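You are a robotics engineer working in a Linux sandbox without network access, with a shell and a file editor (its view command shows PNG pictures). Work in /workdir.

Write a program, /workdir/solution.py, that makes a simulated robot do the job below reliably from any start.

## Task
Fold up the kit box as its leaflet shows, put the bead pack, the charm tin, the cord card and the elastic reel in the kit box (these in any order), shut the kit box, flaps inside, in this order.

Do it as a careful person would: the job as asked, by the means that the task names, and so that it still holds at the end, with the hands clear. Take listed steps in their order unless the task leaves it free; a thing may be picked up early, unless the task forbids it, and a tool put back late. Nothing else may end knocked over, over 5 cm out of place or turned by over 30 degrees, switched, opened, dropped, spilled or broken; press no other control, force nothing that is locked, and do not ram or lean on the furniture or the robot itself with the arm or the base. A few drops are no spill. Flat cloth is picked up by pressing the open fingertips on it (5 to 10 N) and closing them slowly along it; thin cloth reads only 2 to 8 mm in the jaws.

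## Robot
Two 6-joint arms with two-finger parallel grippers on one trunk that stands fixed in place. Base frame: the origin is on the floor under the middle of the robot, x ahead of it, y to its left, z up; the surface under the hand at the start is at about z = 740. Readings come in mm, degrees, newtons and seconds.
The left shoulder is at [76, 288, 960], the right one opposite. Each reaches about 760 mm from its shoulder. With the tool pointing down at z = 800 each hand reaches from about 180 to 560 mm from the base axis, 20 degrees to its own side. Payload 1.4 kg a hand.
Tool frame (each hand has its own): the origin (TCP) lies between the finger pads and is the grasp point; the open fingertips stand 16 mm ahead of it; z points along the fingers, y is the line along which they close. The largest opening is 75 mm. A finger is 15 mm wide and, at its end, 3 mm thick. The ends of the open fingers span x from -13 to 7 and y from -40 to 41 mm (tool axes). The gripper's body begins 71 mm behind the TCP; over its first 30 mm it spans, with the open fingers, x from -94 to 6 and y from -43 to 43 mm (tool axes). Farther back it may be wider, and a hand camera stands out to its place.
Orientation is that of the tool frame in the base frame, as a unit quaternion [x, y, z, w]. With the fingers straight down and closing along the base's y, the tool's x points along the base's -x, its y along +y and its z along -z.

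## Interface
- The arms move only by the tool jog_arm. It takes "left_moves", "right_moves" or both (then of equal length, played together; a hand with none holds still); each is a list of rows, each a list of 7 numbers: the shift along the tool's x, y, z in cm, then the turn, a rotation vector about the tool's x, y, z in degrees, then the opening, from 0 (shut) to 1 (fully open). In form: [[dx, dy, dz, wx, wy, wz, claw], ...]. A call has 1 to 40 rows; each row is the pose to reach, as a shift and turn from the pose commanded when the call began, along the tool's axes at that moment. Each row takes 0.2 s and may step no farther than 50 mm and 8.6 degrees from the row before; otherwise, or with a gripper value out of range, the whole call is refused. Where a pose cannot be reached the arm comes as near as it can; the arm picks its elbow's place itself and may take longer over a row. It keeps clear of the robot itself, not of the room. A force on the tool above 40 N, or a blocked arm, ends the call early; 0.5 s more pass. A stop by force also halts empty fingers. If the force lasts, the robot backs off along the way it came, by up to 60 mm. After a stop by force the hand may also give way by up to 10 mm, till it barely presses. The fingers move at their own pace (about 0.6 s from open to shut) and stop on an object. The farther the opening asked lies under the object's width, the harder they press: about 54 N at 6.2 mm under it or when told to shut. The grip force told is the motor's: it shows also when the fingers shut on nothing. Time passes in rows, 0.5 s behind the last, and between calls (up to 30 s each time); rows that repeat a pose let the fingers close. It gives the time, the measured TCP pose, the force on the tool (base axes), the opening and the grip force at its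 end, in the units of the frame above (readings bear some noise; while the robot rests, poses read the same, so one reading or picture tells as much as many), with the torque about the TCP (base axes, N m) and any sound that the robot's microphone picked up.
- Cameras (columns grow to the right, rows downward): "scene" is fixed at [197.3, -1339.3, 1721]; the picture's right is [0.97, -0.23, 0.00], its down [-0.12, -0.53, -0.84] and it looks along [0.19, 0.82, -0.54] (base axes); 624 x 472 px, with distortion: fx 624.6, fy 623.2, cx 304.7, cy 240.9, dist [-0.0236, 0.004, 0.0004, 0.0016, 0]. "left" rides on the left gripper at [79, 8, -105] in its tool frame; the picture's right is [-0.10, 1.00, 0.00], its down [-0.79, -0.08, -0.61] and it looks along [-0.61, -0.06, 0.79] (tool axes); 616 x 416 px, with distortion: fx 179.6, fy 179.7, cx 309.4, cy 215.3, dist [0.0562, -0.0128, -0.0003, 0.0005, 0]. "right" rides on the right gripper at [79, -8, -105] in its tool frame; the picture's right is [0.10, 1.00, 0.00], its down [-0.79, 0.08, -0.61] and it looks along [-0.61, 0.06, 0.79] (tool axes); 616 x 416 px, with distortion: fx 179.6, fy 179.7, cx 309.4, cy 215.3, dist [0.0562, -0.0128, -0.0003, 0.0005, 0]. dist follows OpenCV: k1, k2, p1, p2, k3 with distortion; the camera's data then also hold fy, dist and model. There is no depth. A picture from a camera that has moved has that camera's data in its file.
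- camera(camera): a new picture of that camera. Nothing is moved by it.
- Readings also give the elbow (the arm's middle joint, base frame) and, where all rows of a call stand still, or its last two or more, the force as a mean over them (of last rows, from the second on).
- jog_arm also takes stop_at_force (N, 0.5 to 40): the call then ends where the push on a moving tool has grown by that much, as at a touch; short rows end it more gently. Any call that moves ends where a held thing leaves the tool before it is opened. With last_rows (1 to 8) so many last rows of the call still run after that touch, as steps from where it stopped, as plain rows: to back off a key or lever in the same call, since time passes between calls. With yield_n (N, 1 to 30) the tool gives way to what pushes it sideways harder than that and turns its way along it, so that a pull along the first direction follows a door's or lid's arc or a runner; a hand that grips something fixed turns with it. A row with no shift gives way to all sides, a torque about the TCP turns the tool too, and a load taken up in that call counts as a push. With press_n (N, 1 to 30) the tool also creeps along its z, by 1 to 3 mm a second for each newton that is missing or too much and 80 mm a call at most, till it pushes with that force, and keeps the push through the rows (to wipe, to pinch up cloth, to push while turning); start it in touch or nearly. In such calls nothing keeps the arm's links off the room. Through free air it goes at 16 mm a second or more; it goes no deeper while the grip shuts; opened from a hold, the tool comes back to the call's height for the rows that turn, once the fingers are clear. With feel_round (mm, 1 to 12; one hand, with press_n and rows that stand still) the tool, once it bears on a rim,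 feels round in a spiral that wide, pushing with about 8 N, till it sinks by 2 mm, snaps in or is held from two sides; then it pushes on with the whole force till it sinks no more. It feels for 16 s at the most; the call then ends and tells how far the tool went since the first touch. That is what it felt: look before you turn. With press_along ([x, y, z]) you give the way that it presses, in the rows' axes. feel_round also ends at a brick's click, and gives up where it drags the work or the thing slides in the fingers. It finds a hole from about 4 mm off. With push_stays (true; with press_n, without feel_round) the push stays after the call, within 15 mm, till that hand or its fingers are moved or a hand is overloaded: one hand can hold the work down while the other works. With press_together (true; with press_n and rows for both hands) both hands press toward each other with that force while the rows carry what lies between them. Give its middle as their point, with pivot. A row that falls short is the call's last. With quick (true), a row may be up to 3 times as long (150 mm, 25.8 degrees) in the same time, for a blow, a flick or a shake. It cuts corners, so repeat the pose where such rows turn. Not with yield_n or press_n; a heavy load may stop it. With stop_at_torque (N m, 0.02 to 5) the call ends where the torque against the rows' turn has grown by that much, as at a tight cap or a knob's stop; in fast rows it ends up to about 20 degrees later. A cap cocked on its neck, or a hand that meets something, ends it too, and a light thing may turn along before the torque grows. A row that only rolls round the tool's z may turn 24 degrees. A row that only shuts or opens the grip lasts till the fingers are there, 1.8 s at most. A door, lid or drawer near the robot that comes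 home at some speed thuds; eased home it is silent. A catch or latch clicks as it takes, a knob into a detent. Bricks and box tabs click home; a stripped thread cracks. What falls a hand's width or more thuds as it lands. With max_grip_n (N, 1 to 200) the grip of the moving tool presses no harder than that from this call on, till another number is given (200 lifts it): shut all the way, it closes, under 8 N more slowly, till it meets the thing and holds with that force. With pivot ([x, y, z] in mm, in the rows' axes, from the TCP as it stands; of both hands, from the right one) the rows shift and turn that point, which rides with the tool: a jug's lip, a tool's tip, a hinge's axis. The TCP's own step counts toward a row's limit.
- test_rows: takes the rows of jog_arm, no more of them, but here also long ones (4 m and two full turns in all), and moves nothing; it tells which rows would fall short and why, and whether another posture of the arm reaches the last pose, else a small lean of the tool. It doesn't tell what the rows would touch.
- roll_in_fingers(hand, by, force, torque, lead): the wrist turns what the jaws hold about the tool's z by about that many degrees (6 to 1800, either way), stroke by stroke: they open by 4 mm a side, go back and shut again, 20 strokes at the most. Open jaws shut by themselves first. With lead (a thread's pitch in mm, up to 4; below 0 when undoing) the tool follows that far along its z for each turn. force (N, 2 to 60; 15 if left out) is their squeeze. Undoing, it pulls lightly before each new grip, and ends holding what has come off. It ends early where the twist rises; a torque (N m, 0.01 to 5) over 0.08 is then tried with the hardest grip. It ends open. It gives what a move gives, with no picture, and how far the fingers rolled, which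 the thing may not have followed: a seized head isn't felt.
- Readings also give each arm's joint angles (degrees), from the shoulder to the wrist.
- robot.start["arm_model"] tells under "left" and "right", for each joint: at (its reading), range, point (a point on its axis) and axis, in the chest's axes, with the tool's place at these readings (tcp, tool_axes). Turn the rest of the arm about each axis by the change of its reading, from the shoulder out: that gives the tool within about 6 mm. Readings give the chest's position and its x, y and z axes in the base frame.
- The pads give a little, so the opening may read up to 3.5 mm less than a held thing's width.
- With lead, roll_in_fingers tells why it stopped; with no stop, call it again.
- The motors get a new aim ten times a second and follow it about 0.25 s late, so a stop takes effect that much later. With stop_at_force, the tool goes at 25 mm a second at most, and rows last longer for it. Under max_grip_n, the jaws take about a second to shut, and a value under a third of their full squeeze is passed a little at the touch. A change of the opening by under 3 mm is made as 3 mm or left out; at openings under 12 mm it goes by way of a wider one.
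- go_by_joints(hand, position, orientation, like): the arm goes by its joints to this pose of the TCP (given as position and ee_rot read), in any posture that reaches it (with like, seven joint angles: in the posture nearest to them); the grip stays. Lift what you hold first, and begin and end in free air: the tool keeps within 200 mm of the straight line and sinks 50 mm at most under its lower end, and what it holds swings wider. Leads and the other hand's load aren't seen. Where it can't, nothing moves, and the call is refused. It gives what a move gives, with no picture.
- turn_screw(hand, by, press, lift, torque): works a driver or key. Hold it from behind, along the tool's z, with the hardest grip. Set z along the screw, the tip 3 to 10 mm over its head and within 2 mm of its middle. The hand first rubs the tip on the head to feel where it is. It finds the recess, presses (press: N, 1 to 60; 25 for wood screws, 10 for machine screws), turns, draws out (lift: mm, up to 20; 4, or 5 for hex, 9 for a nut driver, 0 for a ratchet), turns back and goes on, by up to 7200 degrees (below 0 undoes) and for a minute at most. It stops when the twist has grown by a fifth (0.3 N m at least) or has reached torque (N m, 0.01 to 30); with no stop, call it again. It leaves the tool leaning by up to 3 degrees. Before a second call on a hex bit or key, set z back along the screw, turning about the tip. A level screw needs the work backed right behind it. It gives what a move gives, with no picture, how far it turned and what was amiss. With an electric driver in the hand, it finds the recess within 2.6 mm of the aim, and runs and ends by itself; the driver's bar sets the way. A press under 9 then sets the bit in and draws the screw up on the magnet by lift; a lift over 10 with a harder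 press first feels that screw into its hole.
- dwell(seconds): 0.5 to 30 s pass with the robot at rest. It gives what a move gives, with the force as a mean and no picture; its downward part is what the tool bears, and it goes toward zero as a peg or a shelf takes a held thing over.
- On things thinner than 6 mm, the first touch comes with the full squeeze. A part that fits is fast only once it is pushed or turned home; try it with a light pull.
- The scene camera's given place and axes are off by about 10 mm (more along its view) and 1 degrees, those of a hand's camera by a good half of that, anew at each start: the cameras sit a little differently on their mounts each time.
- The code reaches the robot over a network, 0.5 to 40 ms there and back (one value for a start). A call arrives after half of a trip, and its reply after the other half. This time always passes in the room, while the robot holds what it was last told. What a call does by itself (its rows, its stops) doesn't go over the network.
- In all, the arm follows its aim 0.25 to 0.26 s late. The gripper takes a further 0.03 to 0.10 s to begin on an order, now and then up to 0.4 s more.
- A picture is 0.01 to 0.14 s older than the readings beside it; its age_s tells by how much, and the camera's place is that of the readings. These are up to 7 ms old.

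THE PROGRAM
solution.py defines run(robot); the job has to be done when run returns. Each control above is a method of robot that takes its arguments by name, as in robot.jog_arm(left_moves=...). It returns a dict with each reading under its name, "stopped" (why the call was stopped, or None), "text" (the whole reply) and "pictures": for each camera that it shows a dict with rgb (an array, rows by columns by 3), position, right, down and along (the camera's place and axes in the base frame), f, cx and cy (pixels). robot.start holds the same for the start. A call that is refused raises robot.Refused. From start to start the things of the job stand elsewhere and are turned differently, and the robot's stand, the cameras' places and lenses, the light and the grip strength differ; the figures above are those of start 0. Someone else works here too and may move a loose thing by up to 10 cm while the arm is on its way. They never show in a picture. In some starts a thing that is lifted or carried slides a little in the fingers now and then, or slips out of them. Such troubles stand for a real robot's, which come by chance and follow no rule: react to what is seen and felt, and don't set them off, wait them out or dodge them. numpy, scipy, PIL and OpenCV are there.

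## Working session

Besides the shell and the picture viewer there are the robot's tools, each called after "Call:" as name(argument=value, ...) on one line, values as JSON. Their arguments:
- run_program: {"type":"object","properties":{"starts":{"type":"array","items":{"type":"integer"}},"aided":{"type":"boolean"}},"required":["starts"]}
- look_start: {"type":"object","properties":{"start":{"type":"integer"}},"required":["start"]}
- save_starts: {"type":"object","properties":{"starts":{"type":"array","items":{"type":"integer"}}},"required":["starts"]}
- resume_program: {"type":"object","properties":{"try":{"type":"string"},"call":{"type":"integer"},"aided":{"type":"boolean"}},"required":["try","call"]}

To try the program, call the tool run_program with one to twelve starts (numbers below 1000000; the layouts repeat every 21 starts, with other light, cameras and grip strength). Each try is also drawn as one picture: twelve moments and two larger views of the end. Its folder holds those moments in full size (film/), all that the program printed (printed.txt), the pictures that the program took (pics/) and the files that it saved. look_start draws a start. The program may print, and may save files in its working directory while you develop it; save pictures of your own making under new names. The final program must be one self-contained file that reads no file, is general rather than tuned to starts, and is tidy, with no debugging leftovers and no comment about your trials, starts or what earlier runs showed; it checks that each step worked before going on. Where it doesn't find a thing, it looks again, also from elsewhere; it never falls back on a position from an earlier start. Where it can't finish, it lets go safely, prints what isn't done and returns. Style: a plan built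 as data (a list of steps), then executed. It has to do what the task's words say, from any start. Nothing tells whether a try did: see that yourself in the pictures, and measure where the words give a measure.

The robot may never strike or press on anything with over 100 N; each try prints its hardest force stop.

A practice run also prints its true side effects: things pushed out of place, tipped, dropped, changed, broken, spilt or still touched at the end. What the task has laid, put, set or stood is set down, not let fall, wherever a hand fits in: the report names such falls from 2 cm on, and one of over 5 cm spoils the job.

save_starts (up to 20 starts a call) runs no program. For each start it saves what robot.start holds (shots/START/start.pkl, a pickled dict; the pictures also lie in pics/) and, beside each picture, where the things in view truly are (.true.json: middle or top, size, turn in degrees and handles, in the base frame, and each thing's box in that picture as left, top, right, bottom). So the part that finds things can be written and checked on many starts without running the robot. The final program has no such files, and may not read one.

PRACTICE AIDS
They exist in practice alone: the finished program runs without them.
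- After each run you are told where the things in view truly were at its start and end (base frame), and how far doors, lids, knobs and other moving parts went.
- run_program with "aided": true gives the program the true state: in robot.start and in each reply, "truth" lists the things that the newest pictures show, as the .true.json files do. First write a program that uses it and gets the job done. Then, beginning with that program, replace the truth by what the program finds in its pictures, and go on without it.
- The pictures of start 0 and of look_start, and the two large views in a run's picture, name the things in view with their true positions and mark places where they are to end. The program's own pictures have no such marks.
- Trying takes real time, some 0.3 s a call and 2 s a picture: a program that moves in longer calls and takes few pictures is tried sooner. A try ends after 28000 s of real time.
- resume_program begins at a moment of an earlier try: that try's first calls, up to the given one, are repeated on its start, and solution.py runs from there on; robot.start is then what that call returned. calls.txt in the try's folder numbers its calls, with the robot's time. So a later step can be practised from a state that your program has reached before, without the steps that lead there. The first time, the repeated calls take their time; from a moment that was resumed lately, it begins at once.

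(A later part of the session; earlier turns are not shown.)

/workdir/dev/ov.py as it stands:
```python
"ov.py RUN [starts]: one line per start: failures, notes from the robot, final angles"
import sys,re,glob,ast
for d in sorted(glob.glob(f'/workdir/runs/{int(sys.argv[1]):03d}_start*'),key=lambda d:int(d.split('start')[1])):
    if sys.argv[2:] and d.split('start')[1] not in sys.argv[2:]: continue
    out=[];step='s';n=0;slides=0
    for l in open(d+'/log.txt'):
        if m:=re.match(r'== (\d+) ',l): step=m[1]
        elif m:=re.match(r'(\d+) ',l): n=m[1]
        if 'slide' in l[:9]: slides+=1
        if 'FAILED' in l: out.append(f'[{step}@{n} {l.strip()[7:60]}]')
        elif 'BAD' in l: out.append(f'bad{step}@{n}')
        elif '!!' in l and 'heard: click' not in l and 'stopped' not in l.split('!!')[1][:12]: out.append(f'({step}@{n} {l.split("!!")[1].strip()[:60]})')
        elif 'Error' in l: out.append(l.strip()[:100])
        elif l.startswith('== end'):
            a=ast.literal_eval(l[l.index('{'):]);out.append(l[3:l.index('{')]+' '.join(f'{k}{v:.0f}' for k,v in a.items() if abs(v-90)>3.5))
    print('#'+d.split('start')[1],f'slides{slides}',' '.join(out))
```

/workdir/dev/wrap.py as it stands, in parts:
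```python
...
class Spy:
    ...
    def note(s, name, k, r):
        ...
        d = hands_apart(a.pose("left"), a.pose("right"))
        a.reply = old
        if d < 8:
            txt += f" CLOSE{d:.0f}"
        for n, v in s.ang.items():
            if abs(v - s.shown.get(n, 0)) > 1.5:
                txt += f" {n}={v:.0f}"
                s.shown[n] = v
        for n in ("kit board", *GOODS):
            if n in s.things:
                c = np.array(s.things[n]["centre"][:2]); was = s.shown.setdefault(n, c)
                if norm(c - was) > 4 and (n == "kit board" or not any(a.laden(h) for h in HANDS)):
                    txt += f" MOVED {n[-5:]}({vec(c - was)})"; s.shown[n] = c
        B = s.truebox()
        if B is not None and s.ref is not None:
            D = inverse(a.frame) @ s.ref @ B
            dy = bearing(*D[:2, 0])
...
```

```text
raise and lock the front wall: stopped in row 2 (right hand): the force on the tool passed its limit at 40 N (
Giving up: 4 tries did not do it. Not done: raise and lock the front wall; fold up the flap; fold up the left

start 110: the program ran to its end; ended at 968 s after 688 calls; force stops 0; side effects: none; picture: runs/073_start110/film.png
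truly, at the start (base frame, mm): kit box middle [463.0, 224.0, 741.0], turned -67.0 degrees; bead pack middle [335.0, -169.0, 754.0], turned -46.0 degrees; kit box inside top [464.0, 224.0, 743.0], turned -67.0 degrees; charm tin middle [386.0, -121.0, 754.0], turned -46.0 degrees; cord card middle [440.0, -69.0, 754.0], turned -46.0 degrees; elastic reel middle [495.0, -17.0, 754.0], turned -46.0 degrees; kit box inner wall middle [339.0, 170.0, 741.0], turned to 0.0 degrees (shut 90.0, open 0.0); kit box wall top middle [361.0, 180.0, 741.0], turned to -0.0 degrees (shut 90.0, open 0.0); beige goods board middle [415.0, -93.0, 743.0], turned -46.0 degrees; kit box front wall middle [384.0, 190.0, 741.0], turned to -0.0 degrees (shut 90.0, open 0.0); kit box right front ear middle [429.0, 80.0, 741.0], turned to -0.0 degrees (shut 90.0, open 0.0); kit box left front ear middle [336.0, 297.0, 741.0], turned to -0.0 degrees (shut 90.0, open 0.0); kit box right side middle [510.0, 115.0, 741.0], turned to 0.0 degrees (shut 90.0, open 0.0); kit box left side middle [416.0, 332.0, 741.0], turned to 0.0 degrees (shut 90.0, open 0.0); kit box back wall middle [542.0, 257.0, 741.0], turned to -0.0 degrees (shut 90.0, open 0.0); kit box right back ear middle [588.0, 149.0, 741.0], turned to 0.0 degrees (shut 90.0, open 0.0)
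truly, at the end (base frame, mm): kit box middle [337.0, 41.0, 741.0], turned -9.0 degrees; bead pack middle [289.0, 22.0, 751.0], turned -11.0 degrees; kit box inside top [338.0, 42.0, 743.0], turned -9.0 degrees; charm tin middle [295.0, 58.0, 751.0], turned -46.0 degrees; cord card middle [369.0, 11.0, 751.0], turned -10.0 degrees; elastic reel middle [377.0, 52.0, 751.0], turned -64.0 degrees; kit box lid flap middle [350.0, 123.0, 879.0], turned to 52.2 degrees (shut 90.0, open 0.0); kit box lid middle [353.0, 141.0, 811.0], turned to 79.7 degrees (shut 90.0, open 0.0); kit box wall top middle [328.0, -20.0, 785.0], turned to 85.7 degrees (shut 90.0, open 0.0); kit box right lid wing middle [439.0, 112.0, 813.0], turned to 98.0 degrees (shut 90.0, open 0.0); kit box left lid wing middle [261.0, 139.0, 813.0], turned to 96.3 degrees (shut 90.0, open 0.0); kit box front wall middle [328.0, -23.0, 763.0], turned to 89.3 degrees (shut 90.0, open 0.0); kit box inner wall middle [329.0, -16.0, 764.0], turned to 93.4 degrees (shut 90.0, open 0.0); kit box left front ear middle [259.0, -9.0, 764.0], turned to 89.9 degrees (shut 90.0, open 0.0); kit box right back ear middle [418.0, 84.0, 763.0], turned to 103.7 degrees (shut 90.0, open 0.0); kit box left back ear middle [273.0, 106.0, 763.0], turned to 103.7 degrees (shut 90.0, open 0.0)
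truly, parts that move: kit box inner wall turns from 90 (shut) to 0 (open) degrees: 0 at the start, 0 to 109.7 on the way, 93.4 at the end; kit box wall top turns from 90 (shut) to 0 (open) degrees: -0 at the start, -0 to 98.4 on the way, 85.7 at the end; kit box front wall turns from 90 (shut) to 0 (open) degrees: -0 at the start, -0 to 90.8 on the way, 89.3 at the end; kit box right front ear turns from 90 (shut) to 0 (open) degrees: -0 at the start, -27.9 to 164.3 on the way, 89.6 at the end; kit box left front ear turns from 90 (shut) to 0 (open) degrees: -0 at the start, -17.9 to 164.9 on the way, 89.9 at the end; kit box right side turns from 90 (shut) to 0 (open) degrees: 0 at the start, 0 to 146.1 on the way, 88.9 at the end; kit box left side turns from 90 (shut) to 0 (open) degrees: 0 at the start, 0 to 142.3 on the way, 88.9 at the end; kit box back wall turns from 90 (shut) to 0 (open) degrees: -0 at the start, -0.2 to 34.5 on the way, 18.5 at the end
fold in the right back ear: it stands at 28 degrees
shut the box: the lid stands open
shut the box: the lid stands open
shut the box: the lid stands open
shut the box: the lid stands open
Giving up: 4 tries did not do it. Not done: shut the box.

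start 111: the program ran to its end; ended at 938 s after 611 calls; force stops 0; side effects: none; picture: runs/073_start111/film.png
truly, at the start (base frame, mm): kit box middle [435.0, 186.0, 741.0], turned -88.0 degrees; bead pack middle [442.0, -32.0, 754.0], turned -121.0 degrees; kit box inside top [436.0, 186.0, 743.0], turned -88.0 degrees; charm tin middle [502.0, -68.0, 754.0], turned -121.0 degrees; cord card middle [566.0, -107.0, 754.0], turned -121.0 degrees; elastic reel middle [630.0, -147.0, 754.0], turned -121.0 degrees; kit box inner wall middle [300.0, 182.0, 741.0], turned to 0.0 degrees (shut 90.0, open 0.0); kit box wall top middle [324.0, 183.0, 741.0], turned to -0.0 degrees (shut 90.0, open 0.0); kit box right front ear middle [350.0, 66.0, 741.0], turned to -0.0 degrees (shut 90.0, open 0.0); kit box front wall middle [349.0, 184.0, 741.0], turned to -0.0 degrees (shut 90.0, open 0.0); beige goods board middle [536.0, -89.0, 743.0], turned -121.0 degrees; kit box right side middle [438.0, 68.0, 741.0], turned to 0.0 degrees (shut 90.0, open 0.0); kit box left front ear middle [344.0, 302.0, 741.0], turned to -0.0 degrees (shut 90.0, open 0.0); kit box left side middle [431.0, 304.0, 741.0], turned to 0.0 degrees (shut 90.0, open 0.0); kit box right back ear middle [523.0, 71.0, 741.0], turned to 0.0 degrees (shut 90.0, open 0.0); kit box back wall middle [520.0, 189.0, 741.0], turned to -0.0 degrees (shut 90.0, open 0.0)
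truly, at the end (base frame, mm): kit box middle [346.0, 202.0, 741.0], turned -4.0 degrees; bead pack middle [428.0, -50.0, 754.0], turned -118.0 degrees; kit box inside top [346.0, 204.0, 743.0], turned -4.0 degrees; charm tin middle [502.0, -68.0, 754.0], turned -121.0 degrees; cord card middle [566.0, -108.0, 754.0], turned -121.0 degrees; elastic reel middle [630.0, -147.0, 754.0], turned -121.0 degrees; kit box lid flap middle [358.0, 383.0, 855.0], turned to 54.0 degrees (shut 90.0, open 0.0); kit box lid middle [356.0, 348.0, 794.0], turned to 36.2 degrees (shut 90.0, open 0.0); kit box right lid wing middle [445.0, 332.0, 807.0], turned to 96.5 degrees (shut 90.0, open 0.0); kit box left lid wing middle [265.0, 344.0, 807.0], turned to 96.6 degrees (shut 90.0, open 0.0); kit box right back ear middle [422.0, 259.0, 763.0], turned to 86.5 degrees (shut 90.0, open 0.0); kit box back wall middle [352.0, 287.0, 746.0], turned to 11.7 degrees (shut 90.0, open 0.0); kit box left back ear middle [277.0, 271.0, 764.0], turned to 83.0 degrees (shut 90.0, open 0.0); kit box right side middle [442.0, 195.0, 763.0], turned to 89.9 degrees (shut 90.0, open 0.0); beige goods board middle [536.0, -89.0, 743.0], turned -121.0 degrees; kit box wall top middle [341.0, 141.0, 785.0], turned to 80.2 degrees (shut 90.0, open 0.0)
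truly, parts that move: kit box inner wall turns from 90 (shut) to 0 (open) degrees: 0 at the start, 0 to 111 on the way, 98.7 at the end; kit box wall top turns from 90 (shut) to 0 (open) degrees: -0 at the start, -0 to 98.3 on the way, 80.2 at the end; kit box right front ear turns from 90 (shut) to 0 (open) degrees: -0 at the start, -26.1 to 165.9 on the way, 89.6 at the end; kit box front wall turns from 90 (shut) to 0 (open) degrees: -0 at the start, -0 to 91.1 on the way, 89.4 at the end; kit box right side turns from 90 (shut) to 0 (open) degrees: 0 at the start, 0 to 145.4 on the way, 89.9 at the end; kit box left front ear turns from 90 (shut) to 0 (open) degrees: -0 at the start, -12.5 to 164.6 on the way, 89.9 at the end; kit box left side turns from 90 (shut) to 0 (open) degrees: 0 at the start, 0 to 140.3 on the way, 88.4 at the end; kit box right back ear turns from 90 (shut) to 0 (open) degrees: 0 at the start, -26.1 to 172 on the way, 86.5 at the end
fold in the right back ear: it stands at 22 degrees
raise the lid: stopped in row 8 (right hand): the arm was blocked; the commanded pose is now the measured one
raise the lid: the flap is not between the fingers
put the bead pack in the box: a pose was out of reach
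put the bead pack in the box: stopped in row 22 (left hand): the arm was blocked (arm near the other arm); the
put the bead pack in the box: a pose was out of reach
put the bead pack in the box: stopped in row 22 (left hand): the arm was blocked (arm near the other arm); the
Giving up: 4 tries did not do it. Not done: put the bead pack in the box; put the cord card in the box; put th

start 117: the program ran to its end; ended at 21 s after 17 calls; force stops 0; side effects: none; picture: runs/073_start117/film.png
truly, at the start (base frame, mm): kit box middle [458.0, 167.0, 741.0], turned -115.0 degrees; bead pack middle [364.0, -68.0, 754.0], turned -134.0 degrees; kit box inside top [459.0, 166.0, 743.0], turned -115.0 degrees; charm tin middle [414.0, -117.0, 754.0], turned -134.0 degrees; cord card middle [468.0, -169.0, 754.0], turned -134.0 degrees; elastic reel middle [522.0, -222.0, 754.0], turned -134.0 degrees; kit box right front ear middle [329.0, 96.0, 741.0], turned to -0.0 degrees (shut 90.0, open 0.0); kit box right side middle [408.0, 59.0, 741.0], turned to 0.0 degrees (shut 90.0, open 0.0); kit box front wall middle [380.0, 203.0, 741.0], turned to -0.0 degrees (shut 90.0, open 0.0); kit box wall top middle [357.0, 213.0, 741.0], turned to -0.0 degrees (shut 90.0, open 0.0); kit box inner wall middle [335.0, 223.0, 741.0], turned to -0.0 degrees (shut 90.0, open 0.0); kit box right back ear middle [486.0, 24.0, 741.0], turned to 0.0 degrees (shut 90.0, open 0.0); kit box back wall middle [536.0, 131.0, 741.0], turned to -0.0 degrees (shut 90.0, open 0.0); kit box left front ear middle [427.0, 311.0, 741.0], turned to -0.0 degrees (shut 90.0, open 0.0); kit box left side middle [507.0, 274.0, 741.0], turned to 0.0 degrees (shut 90.0, open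 0.0); kit box right lid wing middle [566.0, -2.0, 741.0], turned to 0.0 degrees (shut 90.0, open 0.0)
truly, at the end (base frame, mm): kit box middle [458.0, 167.0, 741.0], turned -115.0 degrees; bead pack middle [364.0, -68.0, 754.0], turned -134.0 degrees; kit box inside top [459.0, 166.0, 743.0], turned -115.0 degrees; charm tin middle [414.0, -117.0, 754.0], turned -134.0 degrees; cord card middle [468.0, -169.0, 754.0], turned -134.0 degrees; elastic reel middle [522.0, -222.0, 754.0], turned -134.0 degrees; kit box front wall middle [380.0, 203.0, 741.0], turned to -0.0 degrees (shut 90.0, open 0.0); beige goods board middle [443.0, -145.0, 743.0], turned -134.0 degrees; kit box wall top middle [357.0, 213.0, 741.0], turned to -0.0 degrees (shut 90.0, open 0.0); kit box inner wall middle [335.0, 223.0, 741.0], turned to -0.0 degrees (shut 90.0, open 0.0); kit box right side middle [408.0, 59.0, 741.0], turned to 0.0 degrees (shut 90.0, open 0.0); kit box back wall middle [536.0, 131.0, 741.0], turned to -0.0 degrees (shut 90.0, open 0.0); kit box right front ear middle [329.0, 96.0, 741.0], turned to -0.0 degrees (shut 90.0, open 0.0); kit box left side middle [507.0, 274.0, 741.0], turned to 0.0 degrees (shut 90.0, open 0.0); kit box left front ear middle [427.0, 311.0, 741.0], turned to -0.0 degrees (shut 90.0, open 0.0); kit box right back ear middle [486.0, 24.0, 741.0], turned to 0.0 degrees (shut 90.0, open 0.0)
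truly, parts that move: kit box right front ear turns from 90 (shut) to 0 (open) degrees: -0 at the start, -0 to -0 on the way, -0 at the end; kit box right side turns from 90 (shut) to 0 (open) degrees: 0 at the start, 0 to 0 on the way, 0 at the end; kit box front wall turns from 90 (shut) to 0 (open) degrees: -0 at the start, -0 to -0 on the way, -0 at the end; kit box wall top turns from 90 (shut) to 0 (open) degrees: -0 at the start, -0 to -0 on the way, -0 at the end; kit box inner wall turns from 90 (shut) to 0 (open) degrees: -0 at the start, -0 to -0 on the way, -0 at the end; kit box right back ear turns from 90 (shut) to 0 (open) degrees: 0 at the start, 0 to 0 on the way, 0 at the end; kit box back wall turns from 90 (shut) to 0 (open) degrees: -0 at the start, -0 to -0 on the way, -0 at the end; kit box left front ear turns from 90 (shut) to 0 (open) degrees: -0 at the start, -0 to -0 on the way, -0 at the end
Giving up: the blank is not to be seen. Not done: fold up the left side; fold up the right side; fold in the l

start 118: the program ran to its end; ended at 809 s after 528 calls; force stops 1, the hardest at 40 N; side effects: none; picture: runs/073_start118/film.png
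truly, at the start (base frame, mm): kit box middle [466.0, 28.0, 741.0], turned 8.0 degrees; bead pack middle [337.0, -296.0, 754.0], turned -69.0 degrees; kit box inside top [466.0, 30.0, 743.0], turned 8.0 degrees; charm tin middle [403.0, -271.0, 754.0], turned -69.0 degrees; cord card middle [472.0, -243.0, 754.0], turned -69.0 degrees; elastic reel middle [542.0, -216.0, 754.0], turned -69.0 degrees; kit box left back ear middle [337.0, 96.0, 741.0], turned to 0.0 degrees (shut 90.0, open 0.0); kit box left side middle [349.0, 11.0, 741.0], turned to 0.0 degrees (shut 90.0, open 0.0); kit box left lid wing middle [335.0, 180.0, 741.0], turned to 0.0 degrees (shut 90.0, open 0.0); kit box left front ear middle [362.0, -76.0, 741.0], turned to -0.0 degrees (shut 90.0, open 0.0); kit box back wall middle [454.0, 113.0, 741.0], turned to -0.0 degrees (shut 90.0, open 0.0); kit box lid middle [443.0, 193.0, 741.0], turned to -0.0 degrees (shut 90.0, open 0.0); kit box front wall middle [479.0, -57.0, 741.0], turned to -0.0 degrees (shut 90.0, open 0.0); beige goods board middle [440.0, -256.0, 743.0], turned -69.0 degrees; kit box wall top middle [482.0, -81.0, 741.0], turned to -0.0 degrees (shut 90.0, open 0.0); kit box inner wall middle [486.0, -105.0, 741.0], turned to 0.0 degrees (shut 90.0, open 0.0)
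truly, at the end (base frame, mm): kit box middle [352.0, 96.0, 741.0], turned -19.0 degrees; kit box inside top [353.0, 98.0, 743.0], turned -19.0 degrees; kit box wall top middle [332.0, 38.0, 785.0], turned to 89.1 degrees (shut 90.0, open 0.0); kit box lid middle [354.0, 103.0, 781.0], turned to 95.8 degrees (shut 90.0, open 0.0); kit box front wall middle [331.0, 35.0, 763.0], turned to 89.3 degrees (shut 90.0, open 0.0); kit box inner wall middle [333.0, 42.0, 764.0], turned to 89.9 degrees (shut 90.0, open 0.0); kit box lid flap middle [335.0, 46.0, 761.0], turned to 83.7 degrees (shut 90.0, open 0.0); kit box back wall middle [374.0, 157.0, 763.0], turned to 87.3 degrees (shut 90.0, open 0.0); kit box left lid wing middle [269.0, 131.0, 765.0], turned to 97.7 degrees (shut 90.0, open 0.0); kit box left back ear middle [304.0, 177.0, 763.0], turned to 89.4 degrees (shut 90.0, open 0.0); kit box right side middle [443.0, 64.0, 763.0], turned to 90.1 degrees (shut 90.0, open 0.0); kit box left side middle [261.0, 128.0, 763.0], turned to 89.9 degrees (shut 90.0, open 0.0); beige goods board middle [440.0, -256.0, 743.0], turned -69.0 degrees
truly, parts that move: kit box left back ear turns from 90 (shut) to 0 (open) degrees: 0 at the start, -13.8 to 172 on the way, 89.4 at the end; kit box left side turns from 90 (shut) to 0 (open) degrees: 0 at the start, 0 to 141 on the way, 89.9 at the end; kit box left lid wing turns from 90 (shut) to 0 (open) degrees: 0 at the start, 0 to 163.4 on the way, 97.7 at the end; kit box left front ear turns from 90 (shut) to 0 (open) degrees: -0 at the start, -13.8 to 165.7 on the way, 89.5 at the end; kit box back wall turns from 90 (shut) to 0 (open) degrees: -0 at the start, -0.4 to 90.6 on the way, 87.3 at the end; kit box lid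 turns from 90 (shut) to 0 (open) degrees: -0 at the start, -0 to 95.8 on the way, 95.8 at the end; kit box front wall turns from 90 (shut) to 0 (open) degrees: -0 at the start, -0 to 90.8 on the way, 89.3 at the end; kit box wall top turns from 90 (shut) to 0 (open) degrees: -0 at the start, -0 to 98.5 on the way, 89.1 at the end
fold in the left front ear: stopped in row 26 (right hand): the force on the tool passed its limit at 40 N (th

start 121: the program ran to its end; ended at 1036 s after 711 calls; force stops 0; side effects: none; picture: runs/073_start121/film.png
truly, at the start (base frame, mm): kit box middle [448.0, 259.0, 741.0], turned -117.0 degrees; bead pack middle [537.0, -14.0, 754.0], turned 113.0 degrees; kit box inside top [450.0, 258.0, 743.0], turned -117.0 degrees; charm tin middle [473.0, -42.0, 754.0], turned 113.0 degrees; cord card middle [404.0, -72.0, 754.0], turned 113.0 degrees; elastic reel middle [335.0, -102.0, 754.0], turned 113.0 degrees; kit box right front ear middle [317.0, 194.0, 741.0], turned to -0.0 degrees (shut 90.0, open 0.0); kit box front wall middle [372.0, 298.0, 741.0], turned to -0.0 degrees (shut 90.0, open 0.0); kit box wall top middle [350.0, 309.0, 741.0], turned to -0.0 degrees (shut 90.0, open 0.0); kit box inner wall middle [328.0, 320.0, 741.0], turned to 0.0 degrees (shut 90.0, open 0.0); kit box right side middle [395.0, 154.0, 741.0], turned to 0.0 degrees (shut 90.0, open 0.0); beige goods board middle [436.0, -58.0, 743.0], turned 113.0 degrees; kit box right back ear middle [471.0, 115.0, 741.0], turned to 0.0 degrees (shut 90.0, open 0.0); kit box back wall middle [525.0, 220.0, 741.0], turned to -0.0 degrees (shut 90.0, open 0.0); kit box left front ear middle [424.0, 404.0, 741.0], turned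 to -0.0 degrees (shut 90.0, open 0.0); kit box left side middle [502.0, 364.0, 741.0], turned to 0.0 degrees (shut 90.0, open 0.0)
truly, at the end (base frame, mm): kit box middle [370.0, 258.0, 741.0], turned -1.0 degrees; bead pack middle [531.0, -9.0, 754.0], turned 114.0 degrees; kit box inside top [370.0, 259.0, 743.0], turned -1.0 degrees; charm tin middle [475.0, -41.0, 754.0], turned 113.0 degrees; cord card middle [406.0, -70.0, 754.0], turned 113.0 degrees; elastic reel middle [337.0, -100.0, 754.0], turned 113.0 degrees; kit box lid flap middle [373.0, 448.0, 858.0], turned to 54.4 degrees (shut 90.0, open 0.0); kit box lid middle [372.0, 402.0, 805.0], turned to 0.4 degrees (shut 90.0, open 0.0); kit box left lid wing middle [281.0, 396.0, 819.0], turned to 95.6 degrees (shut 90.0, open 0.0); kit box right lid wing middle [463.0, 393.0, 819.0], turned to 91.8 degrees (shut 90.0, open 0.0); kit box left back ear middle [298.0, 321.0, 763.0], turned to 87.0 degrees (shut 90.0, open 0.0); kit box back wall middle [371.0, 339.0, 755.0], turned to 37.9 degrees (shut 90.0, open 0.0); kit box wall top middle [369.0, 197.0, 785.0], turned to 81.3 degrees (shut 90.0, open 0.0); kit box right back ear middle [443.0, 318.0, 763.0], turned to 88.9 degrees (shut 90.0, open 0.0); kit box left side middle [273.0, 259.0, 763.0], turned to 88.7 degrees (shut 90.0, open 0.0); kit box inner wall middle [369.0, 201.0, 764.0], turned to 97.7 degrees (shut 90.0, open 0.0)
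truly, parts that move: kit box right front ear turns from 90 (shut) to 0 (open) degrees: -0 at the start, -14 to 165.3 on the way, 89.6 at the end; kit box front wall turns from 90 (shut) to 0 (open) degrees: -0 at the start, -0 to 90.9 on the way, 89.4 at the end; kit box wall top turns from 90 (shut) to 0 (open) degrees: -0 at the start, -0 to 98.5 on the way, 81.3 at the end; kit box inner wall turns from 90 (shut) to 0 (open) degrees: 0 at the start, 0 to 111.7 on the way, 97.7 at the end; kit box right side turns from 90 (shut) to 0 (open) degrees: 0 at the start, 0 to 141.1 on the way, 90.3 at the end; kit box right back ear turns from 90 (shut) to 0 (open) degrees: 0 at the start, -14 to 172 on the way, 88.9 at the end; kit box back wall turns from 90 (shut) to 0 (open) degrees: -0 at the start, -0.4 to 78.7 on the way, 37.9 at the end; kit box left front ear turns from 90 (shut) to 0 (open) degrees: -0 at the start, -12.2 to 164.9 on the way, 89.5 at the end
raise and lock the front wall: the tabs did not click
put the bead pack in the box: a pose was out of reach
put the bead pack in the box: a pose was out of reach
put the bead pack in the box: a pose was out of reach
put the bead pack in the box: a pose was out of reach
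Giving up: 4 tries did not do it. Not done: put the bead pack in the box; put the cord card in the box; put th

start 122: the program ran to its end; ended at 1015 s after 710 calls; force stops 0; side effects: none; picture: runs/073_start122/film.png
truly, at the start (base frame, mm): kit box middle [476.0, 182.0, 741.0], turned -8.0 degrees; bead pack middle [597.0, -116.0, 754.0], turned 81.0 degrees; kit box inside top [476.0, 184.0, 743.0], turned -8.0 degrees; charm tin middle [528.0, -106.0, 754.0], turned 81.0 degrees; cord card middle [454.0, -95.0, 754.0], turned 81.0 degrees; elastic reel middle [380.0, -83.0, 754.0], turned 81.0 degrees; kit box left front ear middle [347.0, 110.0, 741.0], turned to -0.0 degrees (shut 90.0, open 0.0); kit box left side middle [358.0, 197.0, 741.0], turned to 0.0 degrees (shut 90.0, open 0.0); kit box front wall middle [464.0, 97.0, 741.0], turned to -0.0 degrees (shut 90.0, open 0.0); kit box wall top middle [461.0, 72.0, 741.0], turned to -0.0 degrees (shut 90.0, open 0.0); kit box inner wall middle [458.0, 48.0, 741.0], turned to 0.0 degrees (shut 90.0, open 0.0); kit box left back ear middle [370.0, 282.0, 741.0], turned to 0.0 degrees (shut 90.0, open 0.0); kit box back wall middle [487.0, 267.0, 741.0], turned to -0.0 degrees (shut 90.0, open 0.0); kit box left lid wing middle [391.0, 364.0, 741.0], turned to 0.0 degrees (shut 90.0, open 0.0); kit box right front ear middle [581.0, 79.0, 741.0], turned to -0.0 degrees (shut 90.0, open 0.0); beige goods board middle [489.0, -100.0, 743.0], turned 81.0 degrees
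truly, at the end (base frame, mm): kit box middle [348.0, 40.0, 741.0], turned -16.0 degrees; bead pack middle [295.0, 25.0, 751.0], turned 162.0 degrees; kit box inside top [348.0, 42.0, 743.0], turned -16.0 degrees; charm tin middle [314.0, 66.0, 751.0], turned 59.0 degrees; cord card middle [376.0, -1.0, 751.0], turned 165.0 degrees; elastic reel middle [389.0, 45.0, 751.0], turned 56.0 degrees; kit box lid flap middle [370.0, 121.0, 880.0], turned to 48.4 degrees (shut 90.0, open 0.0); kit box lid middle [375.0, 138.0, 811.0], turned to 79.8 degrees (shut 90.0, open 0.0); kit box wall top middle [331.0, -19.0, 785.0], turned to 83.2 degrees (shut 90.0, open 0.0); kit box right lid wing middle [457.0, 98.0, 813.0], turned to 98.2 degrees (shut 90.0, open 0.0); kit box left lid wing middle [283.0, 147.0, 813.0], turned to 93.4 degrees (shut 90.0, open 0.0); kit box inner wall middle [332.0, -15.0, 764.0], turned to 95.8 degrees (shut 90.0, open 0.0); kit box front wall middle [330.0, -22.0, 763.0], turned to 89.4 degrees (shut 90.0, open 0.0); kit box right back ear middle [433.0, 73.0, 763.0], turned to 103.6 degrees (shut 90.0, open 0.0); kit box left back ear middle [292.0, 113.0, 763.0], turned to 103.7 degrees (shut 90.0, open 0.0); kit box left front ear middle [264.0, 0.0, 764.0], turned to 89.9 degrees (shut 90.0, open 0.0)
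truly, parts that move: kit box left front ear turns from 90 (shut) to 0 (open) degrees: -0 at the start, -0 to 165 on the way, 89.9 at the end; kit box left side turns from 90 (shut) to 0 (open) degrees: 0 at the start, 0 to 126.3 on the way, 88.8 at the end; kit box front wall turns from 90 (shut) to 0 (open) degrees: -0 at the start, -0 to 91.3 on the way, 89.4 at the end; kit box wall top turns from 90 (shut) to 0 (open) degrees: -0 at the start, -0 to 92 on the way, 83.2 at the end; kit box inner wall turns from 90 (shut) to 0 (open) degrees: 0 at the start, 0 to 110.6 on the way, 95.8 at the end; kit box left back ear turns from 90 (shut) to 0 (open) degrees: 0 at the start, 0 to 171.5 on the way, 103.7 at the end; kit box back wall turns from 90 (shut) to 0 (open) degrees: -0 at the start, -0.3 to 35.1 on the way, 29.5 at the end; kit box left lid wing turns from 90 (shut) to 0 (open) degrees: 0 at the start, 0 to 157 on the way, 93.4 at the end
fold in the left back ear: stopped in row 2 (right hand): the arm was blocked (hand on something outside); the
put the charm tin in the box: it is not between the fingers
shut the box: the lid stands open
shut the box: the lid stands open
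shut the box: the lid stands open
shut the box: the lid stands open
Giving up: 4 tries did not do it. Not done: shut the box.

start 124: the program ran to its end; ended at 874 s after 600 calls; force stops 0; side effects: none; picture: runs/073_start124/film.png
truly, at the start (base frame, mm): kit box middle [462.0, 67.0, 741.0], turned -93.0 degrees; bead pack middle [333.0, -183.0, 754.0], turned -81.0 degrees; kit box inside top [464.0, 67.0, 743.0], turned -93.0 degrees; charm tin middle [402.0, -173.0, 754.0], turned -81.0 degrees; cord card middle [476.0, -162.0, 754.0], turned -81.0 degrees; elastic reel middle [550.0, -151.0, 754.0], turned -81.0 degrees; beige goods board middle [442.0, -167.0, 743.0], turned -81.0 degrees; kit box right front ear middle [367.0, -46.0, 741.0], turned to -0.0 degrees (shut 90.0, open 0.0); kit box inner wall middle [327.0, 74.0, 741.0], turned to 0.0 degrees (shut 90.0, open 0.0); kit box wall top middle [351.0, 73.0, 741.0], turned to -0.0 degrees (shut 90.0, open 0.0); kit box right side middle [455.0, -51.0, 741.0], turned to 0.0 degrees (shut 90.0, open 0.0); kit box front wall middle [376.0, 72.0, 741.0], turned to -0.0 degrees (shut 90.0, open 0.0); kit box left front ear middle [381.0, 190.0, 741.0], turned to -0.0 degrees (shut 90.0, open 0.0); kit box right back ear middle [540.0, -56.0, 741.0], turned to 0.0 degrees (shut 90.0, open 0.0); kit box left side middle [469.0, 185.0, 741.0], turned to 0.0 degrees (shut 90.0, open 0.0); kit box right lid wing middle [624.0, -51.0, 741.0], turned to 0.0 degrees (shut 90.0, open 0.0)
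truly, at the end (base frame, mm): kit box middle [370.0, 132.0, 741.0], turned -6.0 degrees; kit box inside top [370.0, 133.0, 743.0], turned -6.0 degrees; kit box lid middle [371.0, 139.0, 781.0], turned to 95.7 degrees (shut 90.0, open 0.0); kit box wall top middle [363.0, 71.0, 785.0], turned to 82.6 degrees (shut 90.0, open 0.0); kit box front wall middle [363.0, 68.0, 763.0], turned to 89.4 degrees (shut 90.0, open 0.0); kit box inner wall middle [364.0, 75.0, 764.0], turned to 96.6 degrees (shut 90.0, open 0.0); kit box lid flap middle [364.0, 79.0, 761.0], turned to 83.6 degrees (shut 90.0, open 0.0); kit box back wall middle [377.0, 196.0, 763.0], turned to 87.4 degrees (shut 90.0, open 0.0); kit box left front ear middle [294.0, 79.0, 763.0], turned to 89.5 degrees (shut 90.0, open 0.0); kit box left back ear middle [305.0, 200.0, 763.0], turned to 89.8 degrees (shut 90.0, open 0.0); kit box left lid wing middle [280.0, 146.0, 765.0], turned to 94.9 degrees (shut 90.0, open 0.0); kit box left side middle [274.0, 142.0, 763.0], turned to 89.7 degrees (shut 90.0, open 0.0); kit box right side middle [466.0, 122.0, 763.0], turned to 89.7 degrees (shut 90.0, open 0.0); beige goods board middle [442.0, -167.0, 743.0], turned -81.0 degrees
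truly, parts that move: kit box right front ear turns from 90 (shut) to 0 (open) degrees: -0 at the start, -6.3 to 164.7 on the way, 89.5 at the end; kit box inner wall turns from 90 (shut) to 0 (open) degrees: 0 at the start, 0 to 110.2 on the way, 96.6 at the end; kit box wall top turns from 90 (shut) to 0 (open) degrees: -0 at the start, -0 to 97.9 on the way, 82.6 at the end; kit box right side turns from 90 (shut) to 0 (open) degrees: 0 at the start, 0 to 137.4 on the way, 89.7 at the end; kit box front wall turns from 90 (shut) to 0 (open) degrees: -0 at the start, -0 to 91 on the way, 89.4 at the end; kit box left front ear turns from 90 (shut) to 0 (open) degrees: -0 at the start, -5.1 to 165.3 on the way, 89.5 at the end; kit box right back ear turns from 90 (shut) to 0 (open) degrees: 0 at the start, -6.2 to 172 on the way, 89.3 at the end; kit box left side turns from 90 (shut) to 0 (open) degrees: 0 at the start, 0 to 136.8 on the way, 89.7 at the end
shut the box: stopped in row 2 (right hand): the arm was blocked (hand on something outside); the commanded po
```

```bash
cd /workdir && python3 dev/ov.py 73 && sed -i 's/"kit board"/"beige goods board"/g' dev/wrap.py
```

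```text
#106 slides5 bad12@443 end @527 790s real 2701s rw99 lid95 lw96 flap84
#108 slides6 bad4@177 [4@177 it stands at 28 degrees] (10@408 the right forearm leant on something, up to 4 N) (10@412 the right forearm leant on something, up to 4 N) [10@415 stopped in row 8 (right hand): the arm was blocked; t] (10@436 the right forearm leant on something, up to 5 N) [10@443 stopped in row 8 (right hand): the arm was blocked; t] bad11@487 bad11@487 bad11@487 bad11@487 bad11@487 bad14@548 bad14@548 bad14@548 bad14@548 bad14@548 end @601 914s real 3115s lw94 iw96 wt83 rw99
#109 slides3 [6@241 stopped in row 3 (left hand): the force on the tool p] [6@312 the tabs did not click] bad6@316 bad6@316 bad6@316 bad6@316 bad6@316 (6@341 the right forearm leant on something, up to 8 N) [6@370 stopped in row 2 (right hand): the arm was blocked; t] [6@406 stopped in row 2 (right hand): the force on the tool ] [6@406 4 tries did not do it] end @410 606s real 2286s lbe73 lw0 LS82 lfe86 bw-0 lid0 flap0 fw34 rw0 RS82 wt26 iw23 rfe84
#110 slides7 bad4@180 [4@180 it stands at 28 degrees] (10@438 the right forearm leant on something, up to 7 N) (10@442 the right forearm leant on something, up to 7 N) (10@443 the right forearm leant on something, up to 4 N) bad15@556 bad15@556 bad15@556 [15@556 the lid stands open] [15@598 the lid stands open] bad15@608 bad15@608 [15@639 the lid stands open] [15@682 the lid stands open] [15@682 4 tries did not do it] end @688 968s real 3619s wt86 bw18 rbe104 lbe104 lw96 lid80 rw98 flap52
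#111 slides10 bad4@174 [4@174 it stands at 22 degrees] [10@444 stopped in row 8 (right hand): the arm was blocked; t] [10@462 the flap is not between the fingers] bad11@510 bad11@510 bad11@510 bad11@510 bad11@510 (11@512 right hand OOR: row 1 (row 1: the arm would meet the other a) [11@514 a pose was out of reach] [11@542 stopped in row 22 (left hand): the arm was blocked (a] (11@570 right hand OOR: row 23 (row 23: the arm would meet the other) [11@572 a pose was out of reach] [11@601 stopped in row 22 (left hand): the arm was blocked (a] [11@607 4 tries did not do it] end @611 938s real 3275s iw99 wt80 bw12 lbe83 lid36 lw97 rw96 flap54
#117 slides0 bads@12 bads@12 bads@12 bads@12 [s@12 the blank is not to be seen] end @17 21s real 62s rfe-0 RS0 fw-0 wt-0 iw-0 rbe0 bw-0 lfe-0 LS0 rw0 lbe0
#118 slides5 [3@147 stopped in row 26 (right hand): the force on the tool] end @528 809s real 2879s lw98 lid96 flap84 rw96
#121 slides9 bads@12 [6@326 the tabs did not click] bad9@509 bad9@509 bad9@509 bad9@509 bad9@509 (11@612 right hand OOR: row 12 (row 12: the arm would meet the other) [11@614 a pose was out of reach] (11@641 right hand OOR: row 11 (row 11: the arm would meet the other) [11@643 a pose was out of reach] (11@670 right hand OOR: row 11 (row 11: the arm would meet the other) [11@672 a pose was out of reach] (11@699 right hand OOR: row 11 (row 11: the arm would meet the other) [11@701 a pose was out of reach] [11@707 4 tries did not do it] end @711 1036s real 3565s wt81 iw98 bw38 lid0 lw96 flap54
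#122 slides6 bad1@63 [2@141 stopped in row 2 (right hand): the arm was blocked (h] bad3@173 bad3@173 bad3@173 bad3@173 bad3@173 [13@488 it is not between the fingers] bad15@573 [15@573 the lid stands open] bad15@616 bad15@616 bad15@616 [15@616 the lid stands open] [15@660 the lid stands open] [15@704 the lid stands open] [15@704 4 tries did not do it] end @710 1015s real 3586s wt83 iw96 lbe104 bw30 lid80 rbe104 rw98 flap48
#124 slides4 bad11@456 bad11@456 bad11@456 bad11@456 bad11@456 [15@555 stopped in row 2 (right hand): the arm was blocked (h] bad15@560 bad15@560 bad15@560 bad15@560 bad15@560 end @600 874s real 2956s iw97 wt83 rw95 lw95 lid96 flap84
```

```bash
cd /workdir && sed -n 1,290p src/i_steps.py
```

```text
# ---------------------------------------------------------------- the steps

class Step:
    """A step has a title, the angles at which it leaves creases, the angles to try when looking how they stand,
    teams of hands that can do it, and a way to perform it."""
    title, result, ranges, known_teams = "", {}, {}, None

    def card(self, done=False, without=(), also=None):
        """Points on the card as it stands before or after this step, with some creases bent otherwise."""
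        angles = {name: angle for step in PLAN[:PLAN.index(self) + done] for name, angle in step.result.items()}
        return card_points({**angles, **(also or {})}, without)

    def teams(self, job):
        self.known_teams = self.known_teams or self.find_teams()
        return self.known_teams


class FoldUp(Step):
    """Bend a flat panel so far that it springs back to where it belongs.

    One finger presses the card onto the table, the other grips the panel's edge, and a roll of the hand takes the
    edge up.  Each such stroke leaves the panel steeper, till the jaws can shut and so fold it over.
    """
    LEVEL, ROLL, PRESS, DEEPEST = -2.3, 27.0, 21.0, 42.0

    def __init__(self, name, bend, rest, short, alongs):
        self.name, self.bend, self.rest, self.short, self.alongs = name, bend, rest, short, alongs
        self.title, self.result, self.width = f"fold up the {name}", {name: rest}, PANELS[name].width
        self.ranges = {name: np.arange(0, rest + 25, 3)}
        self.push = -self.PRESS * Z - 3 * PANELS[name].outward

    def find_teams(self):
        first, last = self.inside(0), self.inside(90)
        keys = [(first, self.LEVEL, OPENING), (first, self.ROLL, OPENING), (last, self.ROLL, 10)]
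        return [(part,) for hand in HANDS for part in clear_of(self.card(without=[self.name]), parts(
            hand, partial(astride, self.name), keys, self.alongs, (14, 22, 7), (1, -1), gap=OPENING, push=self.push))]

    def inside(self, angle, spare=5.0):
        """How far inside the crease the inner finger stands, so that the outer one clears a panel at this angle."""
        return min(OPENING - spare - self.width * cos(angle), self.DEEPEST)

    def opening(self, inside, roll, angle):
        """The opening at which the outer finger touches the panel: at its edge first, later on its face."""
        if angle < 90 + roll:
            return inside * cos(roll) + self.width * cos(angle - roll)
        return (inside * sin(angle) + HALF_CARD * (1 + cos(angle))) / sin(angle - roll)

    def stroke(self, arms, part, begin, inside):
        """Take the panel on from an angle; gives the angle to which it was to be bent."""
        hand, flat = part.hand, begin < 10
        at, push, start = partial(part.stroke, inside), {hand: self.push}, self.LEVEL * flat

        def lifted(roll):
            slope = sin(begin - start) + inside * (sin(roll) - sin(start)) / self.width
            return roll + np.degrees(np.arcsin(min(slope, 0.95)))

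        def grip(roll, squeeze, **options):
            gap = self.opening(inside, roll, lifted(roll))
            told = max(gap - 12, self.opening(inside, roll, roll + 78), last)
            arms.go({hand: at(roll, gap)}, push, {hand: told}, degrees=2, max_grip_n=squeeze, **options)

        closing = lifted(self.ROLL) > self.ROLL + 55
        end = self.bend if closing else lifted(self.ROLL)
        last = self.opening(inside, self.ROLL, end) - (1 if closing else 7)
        arms.go({hand: shift(z=8) @ at(start, OPENING)})
        arms.go({hand: shift(z=-1) @ at(start, OPENING)}, {hand: -1.5 * Z}, mm=4, hold=1)
        arms.go({hand: at(start, OPENING)}, {hand: -self.PRESS * Z})
        before = np.inf
        while arms.gap(hand) < before - 1.5:
            before = arms.gap(hand)
            grip(start, 13, hold=2)
        grip(13, 13 if flat else 12)
        grip(self.ROLL, 13 if flat else 8)
        if closing:
            arms.go({hand: at(self.ROLL, last)}, push, {hand: last}, mm=2.5, hold=2, gradually=True, max_grip_n=13)
            arms.wait(12 if end > 140 else 0.5)
        arms.go({hand: at(self.ROLL, arms.gap(hand))}, {hand: -8 * Z})
        arms.go({hand: at(self.ROLL, OPENING)}, {hand: -4 * Z}, {hand: OPENING}, mm=12, gradually=True, max_grip_n=200)
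        return end

    def perform(self, job, part):
        arms, tracker, above = job.arms, job.tracker, part.stroke(self.inside(0), 0, OPENING)
        job.approach({part.hand: above}, gap={part.hand: OPENING})
        spare = 5.0
        while spare < 10:
            begin = tracker.angles[self.name]
            end = self.stroke(arms, part, begin, self.inside(begin, spare))
            arms.go({part.hand: [shift(z=35) @ arms.aim(part.hand), shift(z=85) @ above]}, hold=1)
            job.measure({self.name: np.arange(max(begin - 9, 0), max(0.6 * end, begin) + 12, 3)}, mm=8)
            if tracker.angles[self.name] > self.rest - self.short:
                return
            spare += 2.5 * (tracker.angles[self.name] < begin + 4)
        raise Failed(f"it stands at {tracker.angles[self.name]:.0f} degrees")


class FoldEar(Step):
    """Swing an ear in past its place, so that it springs back to lie along the wall."""

    def __init__(self, hand, end):
        self.hand, self.name, self.side = hand, f"{hand} {end} ear", f"{hand} side"
        self.title, self.result = f"fold in the {self.name}", {self.name: 88}
        self.ranges = {self.side: np.arange(58, 97, 4), self.name: np.arange(-8, 121, 6)}

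    def with_holders(self, workers):
        spots = [(-SIGN[self.hand] * x, 0) for x in (35, 15)]
        return pairs(clear_of(self.card(without=[self.name]), workers, -3),
                     clear_of(self.card(done=True), holders(OTHER[self.hand], spots, OUTWARD[OTHER[self.hand]])))

    def check(self, job):
        job.tracker.expect_angles(self.result)
        angles = job.review(self.ranges)
        if angles[self.name] < 68:
            raise Failed(f"it stands at {angles[self.name]:.0f} degrees")


class FoldBackEar(FoldEar):
    def __init__(self, hand):
        super().__init__(hand, "back")

    def find_teams(self):
        keys = [(-45, 45), (25,), (90,), (165,)]
        return self.with_holders(parts(self.hand, partial(at_back_ear, self.hand), keys, (50, 25, 75, 0), (0, 18)))

    def perform(self, job, worker, holder):
        arms, hand, stroke = job.arms, self.hand, worker.stroke
        job.approach({hand: stroke(-45, 45), holder.hand: holder.stroke()})
        job.hold(holder, 11)
        arms.go({hand: stroke(-45, 45)})
        for begin, end in ((-20, 25), (25, 80), (80, 140), (140, 165)):
            push = 1.2 * np.array([-SIGN[hand] * cos(end), -sin(end), 0])
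            arms.go({hand: [stroke(angle) for angle in np.linspace(begin, end, 6)[1:]]}, push={hand: push}, mm=10)
        arms.go({hand: [stroke(angle) for angle in (140, 115, 90, 70)]}, mm=15)
        self.check(job)


class FoldFrontEar(FoldEar):
    def __init__(self, hand):
        super().__init__(hand, "front")

    def find_teams(self):
        keys = [(-5,), (90,), (170,)]
        return self.with_holders(parts(self.hand, partial(on_front_ear, self.hand), keys, (10, 25, 40), (10, 24), gap=6))

    def perform(self, job, worker, holder):
        arms, hand, stroke = job.arms, self.hand, worker.stroke
        begin = job.tracker.angles[self.name] - 5
        job.approach({hand: stroke(begin), holder.hand: holder.stroke()}, gap={hand: 42})
        job.hold(holder, 11)
        arms.go({hand: stroke(begin)})
        arms.go({hand: stroke(begin + 15)}, gap={hand: 22})
        arms.go({hand: stroke(begin + 35)}, gap={hand: 6}, hold=3)
        arms.go({hand: [stroke(angle) for angle in np.linspace(begin + 45, 170, 14)]}, mm=10, degrees=8, hold=2)
        arms.go({hand: [stroke(angle) for angle in (160, 140, 120, 100, 88)]}, gap={hand: 12}, degrees=8)
        self.check(job)


class LockFront(Step):
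    """Raise the front wall, roll the inner wall over the ears and press its tabs into their slots."""
    title, result = "raise and lock the front wall", {"front wall": 90, "wall top": 81, "inner wall": 98}
    ranges = {"front wall": np.arange(0, 91, 6), "wall top": (0, 28, 54, 80), "inner wall": np.arange(0, 99, 14)}
    TILT = about(np.array([0.0, 260.0, 0.0]), X, -5.5)

    def find_teams(self):
        keys, teams = [(-8,), (12,), (90,), (150,), (200,), (250,)], []
        for hand, s in SIGN.items():
            workers = parts(hand, at_front, keys, (-s, s), s * np.array([10, -15, 35, -35]), (25, 12, 38))
            grips = parts(OTHER[hand], on_side, [()], (OTHER[hand], hand), (90, 270), (15, 28), (42, 30), push=-9 * Z)
            teams += pairs(workers, grips, 25)
        return teams

    def get_under(self, arms, worker, holder):
        """Tip the front off the table and slide the other hand's fingers under it."""
        wedge, grip = worker.stroke(12), holder.stroke()
        wedge = shift(z=8 - tip_of(wedge)[2]) @ wedge
        arms.go({holder.hand: self.TILT @ grip, worker.hand: shift(y=-32, z=40) @ wedge})
        arms.go({worker.hand: shift(y=-28) @ wedge})
        arms.go({worker.hand: wedge}, mm=8)
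        arms.go({holder.hand: grip, worker.hand: wedge}, {holder.hand: (0, -2, -2), worker.hand: (0, 2, 2)}, mm=5, hold=2)

    @staticmethod
    def upright(worker, y, z):
        side, along, pitch = worker.stroke.args
        return reach((along, y, z), turn(Y, side * pitch) @ attitude(270, 0, 0, side))

    @staticmethod
    def take_up(job, worker, wall, curl):
        """Raise a front that is curled already with the outer finger, while the inner one comes over its end."""
        hand, panel, stage = worker.hand, PANELS["front wall"], 90 + curl
        path = [about(panel.hinge, panel.axis, angle - 90) @ worker.stroke(stage) for angle in np.linspace(wall, 90, 6)]
        job.arms.go({hand: shift(z=30) @ path[0] @ shift(z=-60)}, gap={hand: front_gap(stage) + 16})
        job.arms.go({hand: [path[0] @ shift(z=-50), path[0]]}, mm=15)
        job.braced(hand, path, 3 * Y, gap={hand: front_gap(stage)}, mm=6, gradually=True)
        return stage

    def roll(self, job, worker, begin, between):
        """Push the front up and over.  Where the inner wall lands on an ear, shutting the jaws levers it past."""
        hand, stroke = worker.hand, worker.stroke
        for _ in range(3):
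            contact = partial(front_contact, stroke.args[1])
            stage = job.follow(hand, stroke, contact, front_force, begin, 250, front_gap, between)
            if stage > 235:
                return
            if stage < 165:
                break
            begin = 185
            job.braced(hand, self.upright(worker, -57, 36), -5 * Z, gap={hand: 17}, mm=4, hold=3)
            job.braced(hand, stroke(begin), np.zeros(3), gap={hand: front_gap(begin)}, mm=5, hold=1, gradually=True)
        raise Failed("the inner wall does not go over")

    def draw_in(self, arms, worker):
        """Squeeze the walls together low down, where the tabs do not jam on the floor.

        Sliding down them with a light grip then draws the tabs into their slots.
        """
        hand, at = worker.hand, partial(self.upright, worker)
        for force in (4, 8, 12):
            arms.go({hand: at(-53, 5)}, {hand: -force * Z}, {hand: 32}, mm=4, hold=2, max_grip_n=200)
            arms.go({hand: at(-61, 6)}, gap={hand: 0}, mm=2.5, hold=3, gradually=True)
            if arms.gap(hand) < 12:
                break
        else:
            raise Failed("the inner wall jams on the floor")
        arms.go({hand: at(-61, 6)}, gap={hand: 17}, hold=1)
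        arms.go({hand: at(-61, 19)}, mm=6)
        arms.go({hand: at(-61, 19)}, gap={hand: 0}, hold=5, max_grip_n=11)
        arms.go({hand: at(-61, 4)}, {hand: -17 * Z}, mm=3, hold=3)
        arms.go({hand: at(-61, 4)}, {hand: -12 * Z}, hold=2, max_grip_n=200)
        arms.go({hand: at(-61, 6)}, gap={hand: 30}, hold=3)
        arms.go({hand: at(-61, 62)})

    def press_home(self, job, worker):
        """Press on the wall's top till the tabs click."""
        arms, hand, at = job.arms, worker.hand, partial(self.upright, worker)
        for y in (-60, -57, -63):
            arms.go({hand: shift(z=62 - arms.tip(hand)[2]) @ arms.pose(hand)})
            arms.go({hand: at(y, 58)}, gap={hand: 0}, hold=3)
            job.steer({hand: at(y, 51)}, 2)
            level = arms.push(hand) * (1, 1, 0)
            for force in (2, 6, 12, 17):
                arms.go({hand: at(y, 46)}, {hand: level - force * Z}, hold=2)
                if "click" in arms.heard and force > 2:
                    return
                if arms.tip(hand)[2] < 35:
                    break

    def perform(self, job, worker, holder):
        arms, angles, grip = job.arms, job.tracker.angles, holder.stroke()
        wall, curl = angles["front wall"], angles["wall top"] + angles["inner wall"]

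        def keep_up():
            """The box goes with the hand that pinches it."""
            held = arms.frame @ arms.pose(holder.hand) @ inverse(grip)
            yaw = bearing(*held[:2, 0])
            corner = apply(held, tip_of(grip)) - turn(Z, yaw) @ tip_of(grip)
            job.tracker.expect_place((*corner[:2], yaw))
            arms.frame = on_table(job.tracker.place)

        if "click" not in arms.heard:
            job.approach({holder.hand: grip, worker.hand: worker.stroke(-8)}, gap={holder.hand: 48})
            job.pinch(holder)
            if curl < 35:
                self.get_under(arms, worker, holder)
            arms.go({holder.hand: grip}, {holder.hand: -13 * Z})
            keep_up()
            if wall + curl < 240:
                self.roll(job, worker, 12 if curl < 35 else self.take_up(job, worker, wall, curl), keep_up)
            else:
                arms.go({worker.hand: [self.upright(worker, -54, z) for z in (80, 30)]}, gap={worker.hand: 42}, mm=15)
            self.draw_in(arms, worker)
            self.press_home(job, worker)
            job.ease(*HANDS)
            arms.go({holder.hand: arms.aim(holder.hand)}, gap={holder.hand: 24}, hold=2)
        job.tracker.expect_angles({**self.result, **{f"{h} {n}": 90 for h in HANDS for n in ("side", "front ear")}})
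        if "click" not in arms.heard:
            raise Failed("the tabs did not click")
        job.review({})


class RaiseLid(Step):
    """Lift the lid by its flap, so that it stays far enough off the table for a hand to get behind it."""
    title, result, SLOPE = "raise the lid", {"back wall": 37, "lid": 3}, 88
    ranges = {"back wall": np.arange(0, 57, 4), "lid": np.arange(-4, 33, 4)}

    def find_teams(self):
        workers = parts("left", on_flap, [(0,), (45,), (self.SLOPE,)], (12, 0, 25), (1,), gap=34)
        upright = np.vstack([self.card(), self.card(also={"back wall": 80, "lid": 15})])
        spots = parts("right", pressing, [()], [(0, 0), (0, 15)], (270, 235, 300), (32, 20), (15, 32), (-1,),
                      push=-10 * Z)
        return pairs(workers, clear_of(upright, spots))
```

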